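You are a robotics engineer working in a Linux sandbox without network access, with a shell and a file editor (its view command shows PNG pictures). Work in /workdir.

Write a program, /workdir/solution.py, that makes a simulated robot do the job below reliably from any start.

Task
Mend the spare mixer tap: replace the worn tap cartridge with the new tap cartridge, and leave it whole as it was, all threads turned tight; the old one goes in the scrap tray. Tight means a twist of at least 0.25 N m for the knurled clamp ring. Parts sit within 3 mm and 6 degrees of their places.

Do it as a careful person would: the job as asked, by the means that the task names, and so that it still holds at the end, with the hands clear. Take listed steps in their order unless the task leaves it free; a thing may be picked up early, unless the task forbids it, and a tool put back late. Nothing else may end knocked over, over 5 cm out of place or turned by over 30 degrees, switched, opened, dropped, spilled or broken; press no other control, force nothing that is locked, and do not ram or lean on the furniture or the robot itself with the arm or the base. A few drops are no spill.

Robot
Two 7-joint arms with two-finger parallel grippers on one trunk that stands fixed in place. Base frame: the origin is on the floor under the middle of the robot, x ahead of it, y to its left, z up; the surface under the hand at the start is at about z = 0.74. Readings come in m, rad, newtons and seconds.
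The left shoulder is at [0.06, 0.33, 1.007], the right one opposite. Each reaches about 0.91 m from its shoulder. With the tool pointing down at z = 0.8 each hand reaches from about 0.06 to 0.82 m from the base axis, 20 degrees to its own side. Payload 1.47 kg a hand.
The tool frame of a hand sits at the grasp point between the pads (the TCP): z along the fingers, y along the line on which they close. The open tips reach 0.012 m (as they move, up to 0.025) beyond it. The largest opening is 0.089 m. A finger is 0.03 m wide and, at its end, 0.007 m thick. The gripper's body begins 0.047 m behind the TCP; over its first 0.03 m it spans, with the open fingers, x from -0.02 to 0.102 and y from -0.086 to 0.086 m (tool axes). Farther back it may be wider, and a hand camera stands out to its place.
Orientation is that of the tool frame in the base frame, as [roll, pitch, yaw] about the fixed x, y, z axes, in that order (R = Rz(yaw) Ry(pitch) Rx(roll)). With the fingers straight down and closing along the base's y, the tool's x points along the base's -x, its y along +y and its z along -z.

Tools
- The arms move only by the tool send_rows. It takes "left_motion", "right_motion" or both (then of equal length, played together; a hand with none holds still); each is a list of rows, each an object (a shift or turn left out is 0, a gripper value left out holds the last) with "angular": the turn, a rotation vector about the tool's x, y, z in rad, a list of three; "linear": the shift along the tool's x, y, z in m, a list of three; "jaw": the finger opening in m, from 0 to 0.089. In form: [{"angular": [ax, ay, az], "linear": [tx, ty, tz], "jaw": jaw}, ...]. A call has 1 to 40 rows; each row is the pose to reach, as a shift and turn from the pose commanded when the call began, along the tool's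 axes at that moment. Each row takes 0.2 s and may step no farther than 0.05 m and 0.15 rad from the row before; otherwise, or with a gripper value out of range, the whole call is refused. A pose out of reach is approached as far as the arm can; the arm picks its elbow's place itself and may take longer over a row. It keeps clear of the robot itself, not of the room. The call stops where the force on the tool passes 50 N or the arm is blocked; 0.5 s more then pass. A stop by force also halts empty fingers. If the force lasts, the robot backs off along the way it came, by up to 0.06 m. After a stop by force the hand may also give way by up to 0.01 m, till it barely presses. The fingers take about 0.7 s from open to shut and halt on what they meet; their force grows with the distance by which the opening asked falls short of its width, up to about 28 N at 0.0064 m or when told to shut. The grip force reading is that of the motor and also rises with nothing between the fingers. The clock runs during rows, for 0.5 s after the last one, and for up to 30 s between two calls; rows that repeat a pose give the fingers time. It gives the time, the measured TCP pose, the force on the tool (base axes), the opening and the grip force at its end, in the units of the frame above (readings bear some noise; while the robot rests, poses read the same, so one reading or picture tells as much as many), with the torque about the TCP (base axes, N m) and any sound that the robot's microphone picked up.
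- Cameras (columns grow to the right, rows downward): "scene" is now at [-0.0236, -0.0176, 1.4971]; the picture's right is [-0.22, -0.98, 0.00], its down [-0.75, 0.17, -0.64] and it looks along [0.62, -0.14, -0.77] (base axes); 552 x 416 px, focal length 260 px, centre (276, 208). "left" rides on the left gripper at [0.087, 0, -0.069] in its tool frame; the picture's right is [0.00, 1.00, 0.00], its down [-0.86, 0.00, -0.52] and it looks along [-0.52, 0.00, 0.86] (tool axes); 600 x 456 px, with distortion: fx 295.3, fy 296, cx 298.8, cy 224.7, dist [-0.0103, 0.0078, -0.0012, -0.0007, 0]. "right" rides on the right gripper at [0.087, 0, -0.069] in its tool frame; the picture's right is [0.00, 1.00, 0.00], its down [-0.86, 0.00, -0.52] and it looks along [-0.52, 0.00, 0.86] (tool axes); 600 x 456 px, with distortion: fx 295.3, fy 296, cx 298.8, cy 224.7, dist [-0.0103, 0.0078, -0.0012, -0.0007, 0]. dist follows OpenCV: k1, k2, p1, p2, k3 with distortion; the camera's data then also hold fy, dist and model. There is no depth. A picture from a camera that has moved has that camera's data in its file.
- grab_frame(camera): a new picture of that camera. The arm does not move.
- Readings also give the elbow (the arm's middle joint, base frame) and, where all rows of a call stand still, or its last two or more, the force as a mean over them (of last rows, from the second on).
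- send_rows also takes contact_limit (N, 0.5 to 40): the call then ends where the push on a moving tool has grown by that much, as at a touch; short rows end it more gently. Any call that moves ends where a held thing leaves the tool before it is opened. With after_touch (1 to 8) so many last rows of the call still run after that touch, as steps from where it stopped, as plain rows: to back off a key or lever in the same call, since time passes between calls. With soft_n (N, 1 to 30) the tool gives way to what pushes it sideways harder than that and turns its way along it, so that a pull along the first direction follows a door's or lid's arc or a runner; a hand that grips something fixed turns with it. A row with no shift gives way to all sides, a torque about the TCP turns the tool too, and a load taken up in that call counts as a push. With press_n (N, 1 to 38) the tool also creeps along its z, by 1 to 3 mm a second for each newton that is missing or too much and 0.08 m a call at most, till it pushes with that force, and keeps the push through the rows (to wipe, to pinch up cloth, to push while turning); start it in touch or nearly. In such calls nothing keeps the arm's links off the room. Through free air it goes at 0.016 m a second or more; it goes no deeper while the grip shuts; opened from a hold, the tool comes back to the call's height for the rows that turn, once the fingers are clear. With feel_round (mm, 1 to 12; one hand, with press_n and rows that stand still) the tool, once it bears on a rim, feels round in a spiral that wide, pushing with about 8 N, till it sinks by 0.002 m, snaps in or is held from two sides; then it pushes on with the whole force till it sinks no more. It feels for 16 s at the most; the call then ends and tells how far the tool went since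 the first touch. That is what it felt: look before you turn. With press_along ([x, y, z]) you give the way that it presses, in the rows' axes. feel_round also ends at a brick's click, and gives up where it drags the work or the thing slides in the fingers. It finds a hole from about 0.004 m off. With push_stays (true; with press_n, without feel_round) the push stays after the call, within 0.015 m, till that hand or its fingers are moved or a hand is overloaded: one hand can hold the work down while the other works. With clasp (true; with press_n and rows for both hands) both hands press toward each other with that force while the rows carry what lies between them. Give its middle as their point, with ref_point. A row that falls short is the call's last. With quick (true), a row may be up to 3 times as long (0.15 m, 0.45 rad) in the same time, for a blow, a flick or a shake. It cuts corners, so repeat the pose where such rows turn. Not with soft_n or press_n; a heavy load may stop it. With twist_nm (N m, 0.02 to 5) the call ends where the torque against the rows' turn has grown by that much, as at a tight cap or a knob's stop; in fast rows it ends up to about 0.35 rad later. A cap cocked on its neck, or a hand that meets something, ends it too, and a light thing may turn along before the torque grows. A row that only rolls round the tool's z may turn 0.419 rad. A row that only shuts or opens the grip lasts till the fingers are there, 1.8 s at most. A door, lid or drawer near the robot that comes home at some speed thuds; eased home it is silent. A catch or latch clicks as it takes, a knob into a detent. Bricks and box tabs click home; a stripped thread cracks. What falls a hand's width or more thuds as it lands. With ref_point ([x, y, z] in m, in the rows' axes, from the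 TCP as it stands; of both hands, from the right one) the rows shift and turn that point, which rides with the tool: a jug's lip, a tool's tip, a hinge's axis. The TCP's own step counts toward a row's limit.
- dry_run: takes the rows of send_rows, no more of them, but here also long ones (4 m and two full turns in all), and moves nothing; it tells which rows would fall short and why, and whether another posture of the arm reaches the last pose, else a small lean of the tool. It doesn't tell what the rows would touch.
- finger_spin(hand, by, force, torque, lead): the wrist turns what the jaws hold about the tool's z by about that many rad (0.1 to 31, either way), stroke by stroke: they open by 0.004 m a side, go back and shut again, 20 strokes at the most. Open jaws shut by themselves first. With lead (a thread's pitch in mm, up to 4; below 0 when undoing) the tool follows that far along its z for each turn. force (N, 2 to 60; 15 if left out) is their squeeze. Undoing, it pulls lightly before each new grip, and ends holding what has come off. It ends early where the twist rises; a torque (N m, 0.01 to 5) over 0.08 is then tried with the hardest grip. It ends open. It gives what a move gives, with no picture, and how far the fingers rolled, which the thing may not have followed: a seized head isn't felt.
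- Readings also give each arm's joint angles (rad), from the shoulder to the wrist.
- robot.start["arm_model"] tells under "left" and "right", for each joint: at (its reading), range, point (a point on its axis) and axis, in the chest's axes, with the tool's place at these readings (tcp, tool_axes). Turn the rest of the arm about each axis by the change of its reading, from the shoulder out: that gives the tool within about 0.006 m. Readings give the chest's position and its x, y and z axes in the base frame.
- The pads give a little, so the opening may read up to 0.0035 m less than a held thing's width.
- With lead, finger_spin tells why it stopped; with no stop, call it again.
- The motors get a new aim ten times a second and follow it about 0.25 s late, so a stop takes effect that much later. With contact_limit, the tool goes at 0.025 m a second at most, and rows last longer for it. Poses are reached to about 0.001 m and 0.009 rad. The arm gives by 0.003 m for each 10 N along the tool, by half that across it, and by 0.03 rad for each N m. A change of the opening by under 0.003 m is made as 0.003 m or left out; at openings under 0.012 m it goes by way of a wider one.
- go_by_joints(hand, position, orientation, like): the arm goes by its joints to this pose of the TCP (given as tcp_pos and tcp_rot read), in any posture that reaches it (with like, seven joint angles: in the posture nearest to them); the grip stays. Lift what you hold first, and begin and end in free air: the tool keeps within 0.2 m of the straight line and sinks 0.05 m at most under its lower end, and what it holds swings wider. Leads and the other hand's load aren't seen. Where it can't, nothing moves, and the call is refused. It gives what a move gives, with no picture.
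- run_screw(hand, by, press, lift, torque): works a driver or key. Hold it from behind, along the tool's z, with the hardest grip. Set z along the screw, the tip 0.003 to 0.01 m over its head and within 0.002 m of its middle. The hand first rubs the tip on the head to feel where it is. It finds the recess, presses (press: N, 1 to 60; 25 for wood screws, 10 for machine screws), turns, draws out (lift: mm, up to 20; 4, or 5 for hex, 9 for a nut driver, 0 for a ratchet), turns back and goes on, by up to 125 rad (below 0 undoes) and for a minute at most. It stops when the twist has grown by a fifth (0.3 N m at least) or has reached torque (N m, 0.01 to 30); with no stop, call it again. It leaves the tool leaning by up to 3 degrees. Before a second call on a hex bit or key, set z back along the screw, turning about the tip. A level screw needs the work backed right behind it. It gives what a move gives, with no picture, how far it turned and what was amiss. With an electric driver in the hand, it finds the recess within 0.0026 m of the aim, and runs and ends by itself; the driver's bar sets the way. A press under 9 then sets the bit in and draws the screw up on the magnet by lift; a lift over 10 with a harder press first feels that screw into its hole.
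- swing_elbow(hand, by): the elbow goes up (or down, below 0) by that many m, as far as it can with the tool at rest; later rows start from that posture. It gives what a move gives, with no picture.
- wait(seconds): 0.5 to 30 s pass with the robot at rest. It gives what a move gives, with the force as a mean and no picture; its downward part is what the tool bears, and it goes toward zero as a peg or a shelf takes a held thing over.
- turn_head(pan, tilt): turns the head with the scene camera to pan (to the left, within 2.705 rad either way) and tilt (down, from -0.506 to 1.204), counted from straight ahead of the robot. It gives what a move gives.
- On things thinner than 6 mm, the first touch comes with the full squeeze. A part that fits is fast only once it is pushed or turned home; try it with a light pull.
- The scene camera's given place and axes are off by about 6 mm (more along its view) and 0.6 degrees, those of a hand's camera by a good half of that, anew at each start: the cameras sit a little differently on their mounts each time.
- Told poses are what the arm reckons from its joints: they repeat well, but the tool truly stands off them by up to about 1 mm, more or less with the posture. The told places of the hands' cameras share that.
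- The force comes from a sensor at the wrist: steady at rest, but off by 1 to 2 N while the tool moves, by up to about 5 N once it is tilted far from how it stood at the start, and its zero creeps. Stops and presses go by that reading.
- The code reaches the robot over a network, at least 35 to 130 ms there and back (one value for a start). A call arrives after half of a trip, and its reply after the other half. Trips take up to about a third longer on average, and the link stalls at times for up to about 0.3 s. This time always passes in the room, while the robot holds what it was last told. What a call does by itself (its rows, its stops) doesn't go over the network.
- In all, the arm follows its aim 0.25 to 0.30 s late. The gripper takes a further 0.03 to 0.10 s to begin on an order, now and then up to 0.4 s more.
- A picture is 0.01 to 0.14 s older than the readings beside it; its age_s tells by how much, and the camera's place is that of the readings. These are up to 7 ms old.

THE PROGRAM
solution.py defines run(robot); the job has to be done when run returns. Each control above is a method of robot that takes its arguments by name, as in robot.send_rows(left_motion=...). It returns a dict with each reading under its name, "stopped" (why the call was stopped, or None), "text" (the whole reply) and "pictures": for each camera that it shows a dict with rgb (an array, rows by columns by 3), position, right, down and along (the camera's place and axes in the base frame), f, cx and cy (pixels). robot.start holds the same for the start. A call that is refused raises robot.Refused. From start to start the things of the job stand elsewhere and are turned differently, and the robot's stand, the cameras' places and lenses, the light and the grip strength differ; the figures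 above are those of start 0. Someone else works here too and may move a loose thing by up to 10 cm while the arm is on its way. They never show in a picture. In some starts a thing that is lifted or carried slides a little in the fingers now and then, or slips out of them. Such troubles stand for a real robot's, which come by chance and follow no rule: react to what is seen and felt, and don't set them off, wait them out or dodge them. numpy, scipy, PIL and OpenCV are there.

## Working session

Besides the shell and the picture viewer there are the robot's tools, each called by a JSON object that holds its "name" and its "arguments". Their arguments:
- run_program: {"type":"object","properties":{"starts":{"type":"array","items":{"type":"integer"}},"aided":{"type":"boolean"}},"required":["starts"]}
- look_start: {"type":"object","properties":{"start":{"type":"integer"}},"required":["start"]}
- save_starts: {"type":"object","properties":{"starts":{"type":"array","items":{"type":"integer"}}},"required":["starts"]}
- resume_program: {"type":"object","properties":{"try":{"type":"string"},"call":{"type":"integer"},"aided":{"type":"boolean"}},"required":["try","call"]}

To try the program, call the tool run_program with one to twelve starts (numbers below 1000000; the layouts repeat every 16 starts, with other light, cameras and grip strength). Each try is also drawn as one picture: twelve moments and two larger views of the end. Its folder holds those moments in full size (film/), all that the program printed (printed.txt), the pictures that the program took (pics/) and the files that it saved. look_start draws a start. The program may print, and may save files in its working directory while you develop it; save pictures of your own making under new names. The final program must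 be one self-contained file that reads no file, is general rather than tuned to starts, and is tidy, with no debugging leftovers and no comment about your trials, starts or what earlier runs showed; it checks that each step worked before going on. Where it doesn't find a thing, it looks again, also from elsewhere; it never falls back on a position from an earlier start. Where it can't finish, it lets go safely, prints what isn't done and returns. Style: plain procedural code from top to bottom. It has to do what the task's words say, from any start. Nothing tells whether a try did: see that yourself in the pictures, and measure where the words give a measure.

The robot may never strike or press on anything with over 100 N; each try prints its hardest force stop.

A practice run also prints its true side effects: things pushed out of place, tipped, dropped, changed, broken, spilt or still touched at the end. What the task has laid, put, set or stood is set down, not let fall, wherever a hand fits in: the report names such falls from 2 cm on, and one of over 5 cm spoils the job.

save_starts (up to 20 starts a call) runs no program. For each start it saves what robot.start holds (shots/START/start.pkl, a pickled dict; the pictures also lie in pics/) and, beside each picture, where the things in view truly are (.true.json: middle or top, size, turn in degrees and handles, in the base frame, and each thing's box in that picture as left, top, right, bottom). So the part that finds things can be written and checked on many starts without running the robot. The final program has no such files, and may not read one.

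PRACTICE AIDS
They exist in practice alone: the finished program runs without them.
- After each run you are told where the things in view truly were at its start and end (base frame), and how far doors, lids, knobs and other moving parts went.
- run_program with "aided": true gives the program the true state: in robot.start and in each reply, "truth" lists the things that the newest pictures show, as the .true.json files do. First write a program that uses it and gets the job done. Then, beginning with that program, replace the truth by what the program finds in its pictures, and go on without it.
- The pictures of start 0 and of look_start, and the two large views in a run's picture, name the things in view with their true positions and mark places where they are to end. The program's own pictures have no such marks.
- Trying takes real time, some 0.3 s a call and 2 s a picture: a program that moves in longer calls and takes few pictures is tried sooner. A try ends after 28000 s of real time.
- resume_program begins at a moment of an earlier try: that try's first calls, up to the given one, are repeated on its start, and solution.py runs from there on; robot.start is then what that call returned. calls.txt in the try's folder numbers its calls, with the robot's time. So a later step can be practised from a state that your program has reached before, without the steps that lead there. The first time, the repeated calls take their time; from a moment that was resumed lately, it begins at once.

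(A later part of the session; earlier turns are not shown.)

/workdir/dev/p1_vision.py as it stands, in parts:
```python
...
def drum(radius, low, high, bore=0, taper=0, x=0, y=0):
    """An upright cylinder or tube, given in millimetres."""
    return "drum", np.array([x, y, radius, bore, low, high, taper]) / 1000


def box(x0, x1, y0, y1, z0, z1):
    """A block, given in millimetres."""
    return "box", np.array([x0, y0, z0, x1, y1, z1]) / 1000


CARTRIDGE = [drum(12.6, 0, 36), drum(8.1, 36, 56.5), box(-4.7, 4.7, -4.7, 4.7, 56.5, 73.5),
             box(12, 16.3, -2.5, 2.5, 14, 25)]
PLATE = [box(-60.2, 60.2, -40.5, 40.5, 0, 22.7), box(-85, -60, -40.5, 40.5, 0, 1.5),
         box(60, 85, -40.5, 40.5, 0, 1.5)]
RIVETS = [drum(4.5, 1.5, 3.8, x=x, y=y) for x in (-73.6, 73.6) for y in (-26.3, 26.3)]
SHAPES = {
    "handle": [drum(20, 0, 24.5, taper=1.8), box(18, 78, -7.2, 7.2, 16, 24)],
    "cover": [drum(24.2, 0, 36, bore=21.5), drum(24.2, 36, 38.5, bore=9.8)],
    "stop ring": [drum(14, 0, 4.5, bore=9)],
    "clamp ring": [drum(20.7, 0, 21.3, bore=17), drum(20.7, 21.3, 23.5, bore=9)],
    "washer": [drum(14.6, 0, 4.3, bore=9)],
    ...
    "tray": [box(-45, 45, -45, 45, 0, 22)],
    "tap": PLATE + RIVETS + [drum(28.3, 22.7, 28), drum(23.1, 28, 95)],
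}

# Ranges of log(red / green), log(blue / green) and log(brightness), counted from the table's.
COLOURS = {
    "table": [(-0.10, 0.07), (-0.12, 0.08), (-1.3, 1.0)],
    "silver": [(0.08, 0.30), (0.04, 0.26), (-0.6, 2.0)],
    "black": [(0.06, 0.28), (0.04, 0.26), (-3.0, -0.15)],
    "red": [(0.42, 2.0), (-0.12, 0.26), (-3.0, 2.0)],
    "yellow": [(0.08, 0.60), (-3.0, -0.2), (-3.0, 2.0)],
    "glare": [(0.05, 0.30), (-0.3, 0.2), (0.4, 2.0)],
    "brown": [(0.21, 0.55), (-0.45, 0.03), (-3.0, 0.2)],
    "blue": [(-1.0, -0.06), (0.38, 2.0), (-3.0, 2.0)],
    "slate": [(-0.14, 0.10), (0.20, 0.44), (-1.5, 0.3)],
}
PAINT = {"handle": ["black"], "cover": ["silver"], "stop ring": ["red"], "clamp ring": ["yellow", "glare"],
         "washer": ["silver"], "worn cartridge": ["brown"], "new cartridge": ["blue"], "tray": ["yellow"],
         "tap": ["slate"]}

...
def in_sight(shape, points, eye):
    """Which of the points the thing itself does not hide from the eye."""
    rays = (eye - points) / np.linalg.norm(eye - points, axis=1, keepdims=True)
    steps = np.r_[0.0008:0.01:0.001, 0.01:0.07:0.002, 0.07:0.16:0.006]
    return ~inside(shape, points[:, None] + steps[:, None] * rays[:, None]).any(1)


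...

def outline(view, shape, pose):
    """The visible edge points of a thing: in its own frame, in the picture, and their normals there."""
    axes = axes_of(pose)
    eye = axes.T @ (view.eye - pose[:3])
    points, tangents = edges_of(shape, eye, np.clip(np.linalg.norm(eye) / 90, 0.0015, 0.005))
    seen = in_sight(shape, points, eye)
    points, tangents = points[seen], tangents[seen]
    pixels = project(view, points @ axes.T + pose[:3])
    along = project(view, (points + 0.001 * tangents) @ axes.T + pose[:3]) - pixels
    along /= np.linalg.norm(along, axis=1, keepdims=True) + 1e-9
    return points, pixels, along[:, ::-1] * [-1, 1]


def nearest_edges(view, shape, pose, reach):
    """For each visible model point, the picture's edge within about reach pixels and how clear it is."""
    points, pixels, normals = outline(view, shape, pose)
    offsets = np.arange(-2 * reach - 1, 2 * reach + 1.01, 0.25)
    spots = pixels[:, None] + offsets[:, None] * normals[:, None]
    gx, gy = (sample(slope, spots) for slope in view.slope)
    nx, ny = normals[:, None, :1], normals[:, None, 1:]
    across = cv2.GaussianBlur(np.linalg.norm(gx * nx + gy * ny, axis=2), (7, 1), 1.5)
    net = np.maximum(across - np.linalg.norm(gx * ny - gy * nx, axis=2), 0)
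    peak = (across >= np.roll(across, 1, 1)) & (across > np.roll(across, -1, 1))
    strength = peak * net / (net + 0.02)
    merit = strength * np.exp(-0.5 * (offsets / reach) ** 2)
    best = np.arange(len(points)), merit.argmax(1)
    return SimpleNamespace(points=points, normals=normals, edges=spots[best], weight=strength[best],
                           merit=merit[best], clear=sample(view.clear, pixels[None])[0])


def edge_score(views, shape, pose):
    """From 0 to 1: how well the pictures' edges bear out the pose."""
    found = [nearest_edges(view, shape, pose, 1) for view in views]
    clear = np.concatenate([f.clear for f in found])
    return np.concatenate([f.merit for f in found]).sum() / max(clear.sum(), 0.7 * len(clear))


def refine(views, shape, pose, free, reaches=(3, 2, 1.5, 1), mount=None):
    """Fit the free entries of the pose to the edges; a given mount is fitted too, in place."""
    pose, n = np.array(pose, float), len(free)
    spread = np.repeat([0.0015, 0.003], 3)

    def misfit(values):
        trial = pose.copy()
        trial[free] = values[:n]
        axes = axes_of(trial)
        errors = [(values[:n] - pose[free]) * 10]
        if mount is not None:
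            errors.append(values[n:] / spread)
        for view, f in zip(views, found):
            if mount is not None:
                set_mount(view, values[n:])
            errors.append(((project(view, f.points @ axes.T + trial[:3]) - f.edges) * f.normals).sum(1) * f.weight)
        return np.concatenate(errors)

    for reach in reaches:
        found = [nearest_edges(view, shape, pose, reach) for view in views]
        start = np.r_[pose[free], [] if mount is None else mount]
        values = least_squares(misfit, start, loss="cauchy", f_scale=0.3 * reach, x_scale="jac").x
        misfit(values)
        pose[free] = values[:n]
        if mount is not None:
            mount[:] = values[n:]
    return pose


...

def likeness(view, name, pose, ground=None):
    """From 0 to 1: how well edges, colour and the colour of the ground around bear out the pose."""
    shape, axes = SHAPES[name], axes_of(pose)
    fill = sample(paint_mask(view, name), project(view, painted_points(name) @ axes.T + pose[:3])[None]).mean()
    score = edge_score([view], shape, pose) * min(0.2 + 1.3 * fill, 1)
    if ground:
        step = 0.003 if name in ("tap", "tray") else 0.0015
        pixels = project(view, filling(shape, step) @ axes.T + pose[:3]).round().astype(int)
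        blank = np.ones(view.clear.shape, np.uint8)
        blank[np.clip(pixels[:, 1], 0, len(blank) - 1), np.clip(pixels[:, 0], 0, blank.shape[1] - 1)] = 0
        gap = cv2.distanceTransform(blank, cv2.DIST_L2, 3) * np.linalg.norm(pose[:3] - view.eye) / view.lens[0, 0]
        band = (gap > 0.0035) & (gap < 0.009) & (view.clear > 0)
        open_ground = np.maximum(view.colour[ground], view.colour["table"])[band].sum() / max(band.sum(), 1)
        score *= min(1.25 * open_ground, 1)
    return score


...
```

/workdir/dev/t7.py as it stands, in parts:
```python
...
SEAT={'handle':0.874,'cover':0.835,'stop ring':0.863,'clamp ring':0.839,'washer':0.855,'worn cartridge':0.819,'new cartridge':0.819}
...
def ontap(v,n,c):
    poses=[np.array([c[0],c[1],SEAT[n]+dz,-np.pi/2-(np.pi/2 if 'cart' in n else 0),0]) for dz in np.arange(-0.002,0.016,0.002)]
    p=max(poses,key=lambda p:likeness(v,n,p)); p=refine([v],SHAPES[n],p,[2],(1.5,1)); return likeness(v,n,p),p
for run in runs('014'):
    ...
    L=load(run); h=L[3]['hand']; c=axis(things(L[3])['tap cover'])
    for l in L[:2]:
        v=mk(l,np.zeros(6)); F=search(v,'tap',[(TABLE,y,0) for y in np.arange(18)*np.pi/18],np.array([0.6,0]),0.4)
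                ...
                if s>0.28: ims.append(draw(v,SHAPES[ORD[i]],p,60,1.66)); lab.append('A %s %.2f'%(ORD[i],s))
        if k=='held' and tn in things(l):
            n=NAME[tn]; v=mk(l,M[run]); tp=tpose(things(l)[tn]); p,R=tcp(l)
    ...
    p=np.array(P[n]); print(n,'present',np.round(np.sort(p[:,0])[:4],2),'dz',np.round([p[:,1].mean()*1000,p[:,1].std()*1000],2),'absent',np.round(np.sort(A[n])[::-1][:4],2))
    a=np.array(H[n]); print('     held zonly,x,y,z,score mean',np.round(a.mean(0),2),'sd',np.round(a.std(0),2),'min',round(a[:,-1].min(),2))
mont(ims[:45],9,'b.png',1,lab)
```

View /workdir/pics/a.png

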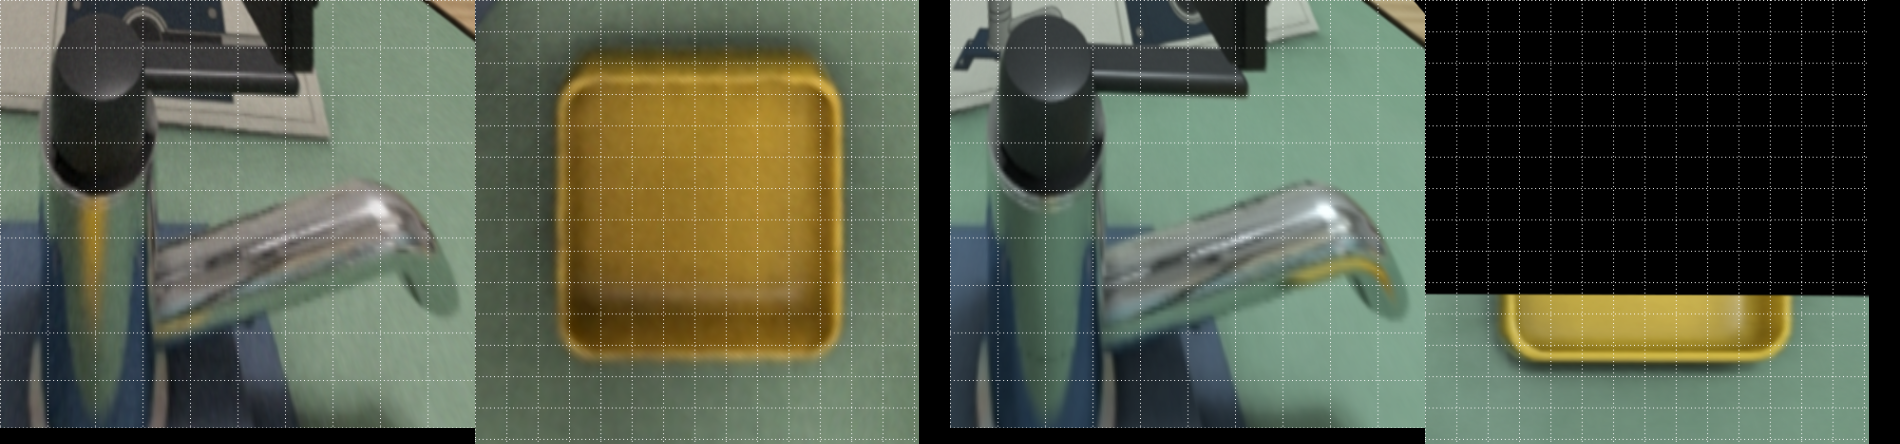

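```bash
cd /workdir/dev; python3 - <<'E'
s=open('p1_vision.py').read()
s=s.replace('''CARTRIDGE = [drum''','''def raised(shape, height):
    """The same solids, higher up."""
    return [(kind, a + height * np.array([0, 0, 1, 0, 0, 1] if kind == "box" else [0, 0, 0, 0, 1, 1, 0]))
            for kind, a in shape]


CARTRIDGE = [drum''')
s=s.replace('''    "tap": PLATE + RIVETS + [drum(28.3, 22.7, 28), drum(23.1, 28, 95)],
}
''','''    "tap": PLATE + RIVETS + [drum(28.3, 22.7, 28), drum(23.1, 28, 95)],
}
TAP_BULK = PLATE + [drum(25, 0, 160), box(0, 70, -11, 11, 0, 85), box(70, 150, -11, 11, 0, 100)]
TRAY_BULK = [box(-45, 45, -45, 45, 0, 4), box(-45, -41, -45, 45, 0, 22), box(41, 45, -45, 45, 0, 22),
             box(-45, 45, -45, -41, 0, 22), box(-45, 45, 41, 45, 0, 22)]

# For each part: the width that the jaws meet, the height of its foot on the tap, and how far above
# its foot the finger tips grip it.
PARTS = {
    "handle": SimpleNamespace(width=0.040, seat=0.874, hold=0.005),
    "cover": SimpleNamespace(width=0.048, seat=0.835, hold=0.013),
    "stop ring": SimpleNamespace(width=0.027, seat=0.863, hold=0.001),
    "clamp ring": SimpleNamespace(width=0.041, seat=0.839, hold=0.004),
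    "washer": SimpleNamespace(width=0.0285, seat=0.855, hold=0.001),
    "worn cartridge": SimpleNamespace(width=0.009, seat=0.819, hold=0.059),
    "new cartridge": SimpleNamespace(width=0.009, seat=0.819, hold=0.059),
}
''')
s=s.replace('''def outline(view, shape, pose):
    """The visible edge points of a thing: in its own frame, in the picture, and their normals there."""''','''def outline(view, shape, pose, hiders=()):
    """The visible edge points of a thing: in its own frame, in the picture, and their normals there."""''')
s=s.replace("seen = in_sight(shape, points, eye)","seen = in_sight([*shape, *hiders], points, eye)")
s=s.replace("def nearest_edges(view, shape, pose, reach):","def nearest_edges(view, shape, pose, reach, hiders=()):").replace("points, pixels, normals = outline(view, shape, pose)","points, pixels, normals = outline(view, shape, pose, hiders)")
s=s.replace("def edge_score(views, shape, pose):","def edge_score(views, shape, pose, hiders=()):").replace("nearest_edges(view, shape, pose, 1) for","nearest_edges(view, shape, pose, 1, hiders) for")
s=s.replace("reaches=(3, 2, 1.5, 1), mount=None):","reaches=(3, 2, 1.5, 1), mount=None, hiders=()):").replace("nearest_edges(view, shape, pose, reach) for","nearest_edges(view, shape, pose, reach, hiders) for")
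s=s.replace("    spread = np.repeat([0.0015, 0.003], 3)\n","    first_mount, spread = np.copy(mount), np.repeat([0.0015, 0.003], 3)\n").replace("errors.append(values[n:] / spread)","errors.append((values[n:] - first_mount) / spread)")
s=s.replace("def likeness(view, name, pose, ground=None):","def likeness(view, name, pose, ground=None, hiders=()):").replace("score = edge_score([view], shape, pose) *","score = edge_score([view], shape, pose, hiders) *")
open('p1_vision.py','w').write(s)
s=open('t7.py').read()
s=s.replace("    p=max(poses,key=lambda p:likeness(v,n,p)); p=refine([v],SHAPES[n],p,[2],(1.5,1)); return likeness(v,n,p),p","""    hid=raised([drum(16.5,0,35,bore=13)] if 'cart' in n else CARTRIDGE[1:3] if n!='handle' else [],0.819-SEAT[n])
    p=max(poses,key=lambda p:likeness(v,n,p,hiders=hid)); p=refine([v],SHAPES[n],p,[2],(1.5,1),hiders=hid); return likeness(v,n,p,hiders=hid),p""")
s=s.replace("for l in L[:2]:","for l in L[:0]:").replace("if k=='held' and","if k=='xheld' and").replace("    a=np.array(H[n]);","    #")
open('t9.py','w').write(s)
E
python3 t9.py
```

```text
[]
handle present [0.31 0.41 0.46 0.46] dz [-0.55  0.51] absent [0.04 0.04 0.03 0.03]
cover present [0.5  0.51 0.53 0.53] dz [-1.22  0.43] absent [0.13 0.13 0.13 0.13]
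stop ring present [0.39 0.43 0.44 0.45] dz [-1.38  0.82] absent [0.06 0.06 0.06 0.06]
clamp ring present [0.59 0.61 0.62 0.63] dz [-1.14  0.52] absent [0.18 0.18 0.18 0.18]
washer present [0.28 0.32 0.37 0.39] dz [-1.94  3.33] absent [0.23 0.23 0.21 0.19]
worn cartridge present [0.28 0.34 0.36 0.4 ] dz [-1.25  1.6 ] absent []
new cartridge present [0.37 0.37 0.38 0.38] dz [-1.51  0.59] absent []
```

View /workdir/pics/b.png

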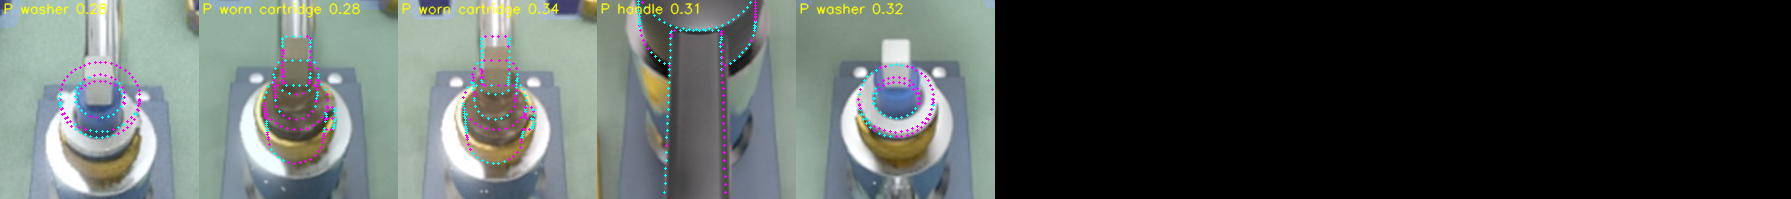

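```bash
cd /workdir; ls; ls dev; cat dev/p1_vision.py
```

```text
dev
pics
runs
shots
solution.py
start0
summ.py
aided1.py
crop.py
ds.py
ds2.py
lib0.py
mont.py
mounts.pkl
p1_vision.py
slides.py
t1.py
t2.py
t3.py
t4.py
t5.py
t6.py
t7.out
t7.py
t8.py
t9.py
vis0.py
vis1.py
"""Replace the cartridge of the spare mixer tap.

The hand cameras find each thing by fitting the outline of a simple solid model to the picture.
One hand takes the parts off and parks them on the table, swaps the cartridge and puts the parts
back in reverse order. Every step is checked by sight or touch and repeated where it failed.

Lengths are in metres and angles in radians, except where a table says millimetres.
The pose of a thing is [x, y, z, yaw, roll] of the middle of its foot; roll is 0 when it stands.
"""
from types import SimpleNamespace

import cv2
import numpy as np
from scipy.optimize import least_squares
from scipy.spatial.transform import Rotation

TABLE = 0.74
QUARTER = np.pi / 2


# ---------------------------------------------------------------- models

def drum(radius, low, high, bore=0, taper=0, x=0, y=0):
    """An upright cylinder or tube, given in millimetres."""
    return "drum", np.array([x, y, radius, bore, low, high, taper]) / 1000


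def box(x0, x1, y0, y1, z0, z1):
    """A block, given in millimetres."""
    return "box", np.array([x0, y0, z0, x1, y1, z1]) / 1000


def raised(shape, height):
    """The same solids, higher up."""
    return [(kind, a + height * np.array([0, 0, 1, 0, 0, 1] if kind == "box" else [0, 0, 0, 0, 1, 1, 0]))
            for kind, a in shape]


CARTRIDGE = [drum(12.6, 0, 36), drum(8.1, 36, 56.5), box(-4.7, 4.7, -4.7, 4.7, 56.5, 73.5),
             box(12, 16.3, -2.5, 2.5, 14, 25)]
PLATE = [box(-60.2, 60.2, -40.5, 40.5, 0, 22.7), box(-85, -60, -40.5, 40.5, 0, 1.5),
         box(60, 85, -40.5, 40.5, 0, 1.5)]
RIVETS = [drum(4.5, 1.5, 3.8, x=x, y=y) for x in (-73.6, 73.6) for y in (-26.3, 26.3)]
SHAPES = {
    "handle": [drum(20, 0, 24.5, taper=1.8), box(18, 78, -7.2, 7.2, 16, 24)],
    "cover": [drum(24.2, 0, 36, bore=21.5), drum(24.2, 36, 38.5, bore=9.8)],
    "stop ring": [drum(14, 0, 4.5, bore=9)],
    "clamp ring": [drum(20.7, 0, 21.3, bore=17), drum(20.7, 21.3, 23.5, bore=9)],
    "washer": [drum(14.6, 0, 4.3, bore=9)],
    "worn cartridge": CARTRIDGE,
    "new cartridge": CARTRIDGE,
    "tray": [box(-45, 45, -45, 45, 0, 22)],
    "tap": PLATE + RIVETS + [drum(28.3, 22.7, 28), drum(23.1, 28, 95)],
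}
TAP_BULK = PLATE + [drum(25, 0, 160), box(0, 70, -11, 11, 0, 85), box(70, 150, -11, 11, 0, 100)]
TRAY_BULK = [box(-45, 45, -45, 45, 0, 4), box(-45, -41, -45, 45, 0, 22), box(41, 45, -45, 45, 0, 22),
             box(-45, 45, -45, -41, 0, 22), box(-45, 45, 41, 45, 0, 22)]

# For each part: the width that the jaws meet, the height of its foot on the tap, and how far above
# its foot the finger tips grip it.
PARTS = {
    "handle": SimpleNamespace(width=0.040, seat=0.874, hold=0.005),
    "cover": SimpleNamespace(width=0.048, seat=0.835, hold=0.013),
    "stop ring": SimpleNamespace(width=0.027, seat=0.863, hold=0.001),
    "clamp ring": SimpleNamespace(width=0.041, seat=0.839, hold=0.004),
    "washer": SimpleNamespace(width=0.0285, seat=0.855, hold=0.001),
    "worn cartridge": SimpleNamespace(width=0.009, seat=0.819, hold=0.059),
    "new cartridge": SimpleNamespace(width=0.009, seat=0.819, hold=0.059),
}

# Ranges of log(red / green), log(blue / green) and log(brightness), counted from the table's.
COLOURS = {
    "table": [(-0.10, 0.07), (-0.12, 0.08), (-1.3, 1.0)],
    "silver": [(0.08, 0.30), (0.04, 0.26), (-0.6, 2.0)],
    "black": [(0.06, 0.28), (0.04, 0.26), (-3.0, -0.15)],
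    "red": [(0.42, 2.0), (-0.12, 0.26), (-3.0, 2.0)],
    "yellow": [(0.08, 0.60), (-3.0, -0.2), (-3.0, 2.0)],
    "glare": [(0.05, 0.30), (-0.3, 0.2), (0.4, 2.0)],
    "brown": [(0.21, 0.55), (-0.45, 0.03), (-3.0, 0.2)],
    "blue": [(-1.0, -0.06), (0.38, 2.0), (-3.0, 2.0)],
    "slate": [(-0.14, 0.10), (0.20, 0.44), (-1.5, 0.3)],
}
PAINT = {"handle": ["black"], "cover": ["silver"], "stop ring": ["red"], "clamp ring": ["yellow", "glare"],
         "washer": ["silver"], "worn cartridge": ["brown"], "new cartridge": ["blue"], "tray": ["yellow"],
         "tap": ["slate"]}


def axes_of(pose):
    return Rotation.from_euler("ZX", pose[3:5]).as_matrix()


def inside(shape, points, margin=-0.0003):
    """Which of the points, given in the thing's own frame, lie within it."""
    hit = np.zeros(points.shape[:-1], bool)
    for kind, a in shape:
        if kind == "box":
            hit |= ((points > a[:3] - margin) & (points < a[3:] + margin)).all(-1)
        else:
            r, z = np.hypot(points[..., 0] - a[0], points[..., 1] - a[1]), points[..., 2]
            wall = (r < a[2] - a[6] * (z - a[4]) / (a[5] - a[4]) + margin) & ((r > a[3] - margin) | (a[3] == 0))
            hit |= wall & (z > a[4] - margin) & (z < a[5] + margin)
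    return hit


def edges_of(shape, eye, step):
    """Points along the edges and the flanks that could show from the eye, and their tangents."""
    points, tangents = [], []

    def line(a, b):
        n = int(np.linalg.norm(b - a) / step) + 1
        points.append(a + (np.arange(n)[:, None] + 0.5) / n * (b - a))
        tangents.append(np.tile((b - a) / np.linalg.norm(b - a), (n, 1)))

    for kind, a in shape:
        if kind == "box":
            for k, i, j in ((0, 1, 2), (1, 2, 0), (2, 0, 1)):
                for di, dj in ((0, 0), (0, 3), (3, 0), (3, 3)):
                    ends = np.array([a[:3], a[3:]])
                    ends[:, i], ends[:, j] = a[i + di], a[j + dj]
                    line(*ends)
            continue
        for r, z in ((a[2], a[4]), (a[2] - a[6], a[5]), (a[3], a[4]), (a[3], a[5])):
            t = np.linspace(0, 2 * np.pi, int(2 * np.pi * r / step), endpoint=False)
            points.append(np.c_[a[0] + r * np.cos(t), a[1] + r * np.sin(t), 0 * t + z])
            tangents.append(np.c_[-np.sin(t), np.cos(t), 0 * t])
        to_eye = eye[:2] - a[:2]
        for side in (-1, 1):
            t = np.arctan2(to_eye[1], to_eye[0]) + side * np.arccos(a[2] / max(a[2], np.linalg.norm(to_eye)))
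            out = np.array([np.cos(t), np.sin(t)])
            line(np.r_[a[:2] + a[2] * out, a[4]], np.r_[a[:2] + (a[2] - a[6]) * out, a[5]])
    return np.vstack(points), np.vstack(tangents)


def in_sight(shape, points, eye):
    """Which of the points the thing itself does not hide from the eye."""
    rays = (eye - points) / np.linalg.norm(eye - points, axis=1, keepdims=True)
    steps = np.r_[0.0008:0.01:0.001, 0.01:0.07:0.002, 0.07:0.16:0.006]
    return ~inside(shape, points[:, None] + steps[:, None] * rays[:, None]).any(1)


def filling(shape, step=0.003):
    """A grid of points that fills the thing."""
    rim = edges_of(shape, np.ones(3), step)[0]
    grid = np.mgrid[tuple(slice(a + 0.001, b, step) for a, b in zip(rim.min(0), rim.max(0)))].reshape(3, -1).T
    return grid[inside(shape, grid)]


def tip_reach(opening):
    """How far the finger tips reach beyond the TCP; they swing on an arc."""
    return np.sqrt(0.055 ** 2 - (opening / 2 - 0.0089) ** 2) - 0.030


def finger_blocks(opening):
    y, z = opening * 500, tip_reach(opening) * 1000
    steps = ((8, 16, 0), (12, 41, 16), (23, 50, 41), (42, 65, 50))
    return [box(-16, 16, *sorted((side * y, side * (y + thick))), z - far, z - near)
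            for side in (-1, 1) for thick, far, near in steps]


# ---------------------------------------------------------------- pictures

def set_mount(view, mount):
    """Correct the camera's told place by a shift and a turn in its own axes."""
    position, axes = view.told
    view.eye = position + axes.T @ mount[:3]
    view.axes = Rotation.from_rotvec(mount[3:]).as_matrix().T @ axes


def project(view, points):
    q = (points - view.eye) @ (view.lens @ view.axes).T
    return q[..., :2] / np.maximum(q[..., 2:], 1e-3)


def unproject(view, pixels, z):
    rays = np.c_[pixels, np.ones(len(pixels))] @ np.linalg.inv(view.lens @ view.axes).T
    return view.eye + rays * (z - view.eye[2]) / np.minimum(rays[:, 2:], -1e-3)


def sample(image, pixels):
    """The image's values at an array of rows of pixels; zero outside the picture."""
    return cv2.remap(image, pixels.astype(np.float32), None, cv2.INTER_LINEAR)


def make_view(picture, mount, tcp, tool_axes, opening):
    """A hand camera's picture, prepared for fitting: its colours, its edges, what the fingers hide."""
    lens = np.array([[picture["f"], 0, picture["cx"]], [0, picture["fy"], picture["cy"]], [0, 0, 1.0]])
    told = np.array(picture["position"]), np.array([picture[k] for k in ("right", "down", "along")])
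    view = SimpleNamespace(lens=lens, told=told)
    set_mount(view, mount)
    rgb = cv2.undistort(picture["rgb"], lens, np.array(picture["dist"], float))
    log = np.log(cv2.GaussianBlur(rgb.astype(np.float32), (0, 0), 0.9) + 12)

    view.clear = np.zeros(log.shape[:2], np.float32)
    view.clear[6:-6, 6:-6] = 1
    for block in finger_blocks(opening):
        corners = project(view, edges_of([block], np.ones(3), 0.002)[0] @ tool_axes.T + tcp)
        cv2.fillConvexPoly(view.clear, cv2.convexHull(corners.astype(np.int32)), 0)
    view.clear = cv2.erode(view.clear, np.ones((5, 5)))

    tint = np.dstack([log[..., 0] - log[..., 1], log[..., 2] - log[..., 1], log.mean(2)])
    green = (tint[..., 0] + tint[..., 1] < -0.17) & (np.abs(tint[..., 0] - tint[..., 1]) < 0.25)
    if green.any():
        tint = tint - np.median(tint[green], axis=0)
    view.colour = {name: view.clear * ((tint > np.array(span)[:, 0]) & (tint < np.array(span)[:, 1])).all(2)
                   for name, span in COLOURS.items()}

    mix = log - 0.6 * log.mean(2, keepdims=True)
    gx, gy = (cv2.Sobel(mix, -1, *order) * view.clear[..., None] / 8 for order in ((1, 0), (0, 1)))
    view.slope = gx, gy
    grain = np.dstack([(gx * gx - gy * gy).sum(2), 2 * (gx * gy).sum(2)])
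    view.grain = cv2.GaussianBlur(grain / ((gx * gx + gy * gy).sum(2, keepdims=True) + 0.025 ** 2), (0, 0), 1.0)
    return view


def paint_mask(view, name):
    return np.max([view.colour[colour] for colour in PAINT[name]], axis=0)


def outline(view, shape, pose, hiders=()):
    """The visible edge points of a thing: in its own frame, in the picture, and their normals there."""
    axes = axes_of(pose)
    eye = axes.T @ (view.eye - pose[:3])
    points, tangents = edges_of(shape, eye, np.clip(np.linalg.norm(eye) / 90, 0.0015, 0.005))
    seen = in_sight([*shape, *hiders], points, eye)
    points, tangents = points[seen], tangents[seen]
    pixels = project(view, points @ axes.T + pose[:3])
    along = project(view, (points + 0.001 * tangents) @ axes.T + pose[:3]) - pixels
    along /= np.linalg.norm(along, axis=1, keepdims=True) + 1e-9
    return points, pixels, along[:, ::-1] * [-1, 1]


def nearest_edges(view, shape, pose, reach, hiders=()):
    """For each visible model point, the picture's edge within about reach pixels and how clear it is."""
    points, pixels, normals = outline(view, shape, pose, hiders)
    offsets = np.arange(-2 * reach - 1, 2 * reach + 1.01, 0.25)
    spots = pixels[:, None] + offsets[:, None] * normals[:, None]
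    gx, gy = (sample(slope, spots) for slope in view.slope)
    nx, ny = normals[:, None, :1], normals[:, None, 1:]
    across = cv2.GaussianBlur(np.linalg.norm(gx * nx + gy * ny, axis=2), (7, 1), 1.5)
    net = np.maximum(across - np.linalg.norm(gx * ny - gy * nx, axis=2), 0)
    peak = (across >= np.roll(across, 1, 1)) & (across > np.roll(across, -1, 1))
    strength = peak * net / (net + 0.02)
    merit = strength * np.exp(-0.5 * (offsets / reach) ** 2)
    best = np.arange(len(points)), merit.argmax(1)
    return SimpleNamespace(points=points, normals=normals, edges=spots[best], weight=strength[best],
                           merit=merit[best], clear=sample(view.clear, pixels[None])[0])


def edge_score(views, shape, pose, hiders=()):
    """From 0 to 1: how well the pictures' edges bear out the pose."""
    found = [nearest_edges(view, shape, pose, 1, hiders) for view in views]
    clear = np.concatenate([f.clear for f in found])
    return np.concatenate([f.merit for f in found]).sum() / max(clear.sum(), 0.7 * len(clear))


def refine(views, shape, pose, free, reaches=(3, 2, 1.5, 1), mount=None, hiders=()):
    """Fit the free entries of the pose to the edges; a given mount is fitted too, in place."""
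    pose, n = np.array(pose, float), len(free)
    first_mount, spread = np.copy(mount), np.repeat([0.0015, 0.003], 3)

    def misfit(values):
        trial = pose.copy()
        trial[free] = values[:n]
        axes = axes_of(trial)
        errors = [(values[:n] - pose[free]) * 10]
        if mount is not None:
            errors.append((values[n:] - first_mount) / spread)
        for view, f in zip(views, found):
            if mount is not None:
                set_mount(view, values[n:])
            errors.append(((project(view, f.points @ axes.T + trial[:3]) - f.edges) * f.normals).sum(1) * f.weight)
        return np.concatenate(errors)

    for reach in reaches:
        found = [nearest_edges(view, shape, pose, reach, hiders) for view in views]
        start = np.r_[pose[free], [] if mount is None else mount]
        values = least_squares(misfit, start, loss="cauchy", f_scale=0.3 * reach, x_scale="jac").x
        misfit(values)
        pose[free] = values[:n]
        if mount is not None:
            mount[:] = values[n:]
    return pose


def painted_points(name):
    """Points of a thing that show its colour from any side; a chrome wall only mirrors the table."""
    points = filling(SHAPES[name][-1:] if name == "cover" else SHAPES[name][:1])
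    return points[::len(points) // 60 + 1]


def likeness(view, name, pose, ground=None, hiders=()):
    """From 0 to 1: how well edges, colour and the colour of the ground around bear out the pose."""
    shape, axes = SHAPES[name], axes_of(pose)
    fill = sample(paint_mask(view, name), project(view, painted_points(name) @ axes.T + pose[:3])[None]).mean()
    score = edge_score([view], shape, pose, hiders) * min(0.2 + 1.3 * fill, 1)
    if ground:
        step = 0.003 if name in ("tap", "tray") else 0.0015
        pixels = project(view, filling(shape, step) @ axes.T + pose[:3]).round().astype(int)
        blank = np.ones(view.clear.shape, np.uint8)
        blank[np.clip(pixels[:, 1], 0, len(blank) - 1), np.clip(pixels[:, 0], 0, blank.shape[1] - 1)] = 0
        gap = cv2.distanceTransform(blank, cv2.DIST_L2, 3) * np.linalg.norm(pose[:3] - view.eye) / view.lens[0, 0]
        band = (gap > 0.0035) & (gap < 0.009) & (view.clear > 0)
        open_ground = np.maximum(view.colour[ground], view.colour["table"])[band].sum() / max(band.sum(), 1)
        score *= min(1.25 * open_ground, 1)
    return score


def search(view, name, rests, centre, radius, ground="table"):
    """The likeliest poses of a thing within the radius, best first. rests: its possible (z, yaw, roll)."""
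    shape, mask, body = SHAPES[name], paint_mask(view, name), painted_points(name)
    middle, span, tile = body.mean(0), np.ptp(body, axis=0).max(), 40
    shifts = np.mgrid[-tile // 2:tile // 2:2, -tile // 2:tile // 2:2].reshape(2, -1).T
    found = []
    for pixel in np.mgrid[tile // 2:mask.shape[1]:tile, tile // 2:mask.shape[0]:tile].reshape(2, -1).T:
        spot = unproject(view, pixel[None], rests[0][0])[0]
        scale = np.linalg.norm(spot - view.eye) / view.lens[0, 0]
        size = int(span / scale / 2) + tile // 2
        around = mask[max(pixel[1] - size, 0):pixel[1] + size, max(pixel[0] - size, 0):pixel[0] + size]
        if np.linalg.norm(spot[:2] - centre) > radius + 0.06 + tile * scale or around.sum() * scale ** 2 < 1e-4:
            continue
        for z, yaw, roll in rests:
            axes = axes_of([0, 0, 0, yaw, roll])
            places = unproject(view, pixel + shifts, z + (axes @ middle)[2]) - axes @ middle
            pose = np.r_[places[len(shifts) // 2 + tile // 4], yaw, roll]
            fill = sample(mask, project(view, body @ axes.T + pose[:3]) + shifts[:, None]).mean(1)
            hopeful = np.flatnonzero((fill > 0.2) & (np.linalg.norm(places[:, :2] - centre, axis=1) < radius))
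            if len(hopeful):
                _, pixels, n = outline(view, shape, pose)
                facing = np.c_[n[:, 0] ** 2 - n[:, 1] ** 2, 2 * n[:, 0] * n[:, 1]]
                score = (sample(view.grain, pixels + shifts[hopeful, None]) * facing).sum(2).mean(1)
                score *= np.minimum(0.4 + fill[hopeful], 1)
                found.append((score.max(), np.r_[places[hopeful[score.argmax()]], yaw, roll]))
    kept = []
    for _, pose in sorted(found, key=lambda item: -item[0]):
        if len(kept) < 12 and sum(np.linalg.norm(pose[:2] - other[:2]) < 0.05 for other in kept) < 4:
            kept.append(pose)
    kept = [refine([view], shape, pose, [0, 1, 3]) for pose in kept]
    return sorted(((likeness(view, name, pose, ground), pose) for pose in kept), key=lambda item: -item[0])
```

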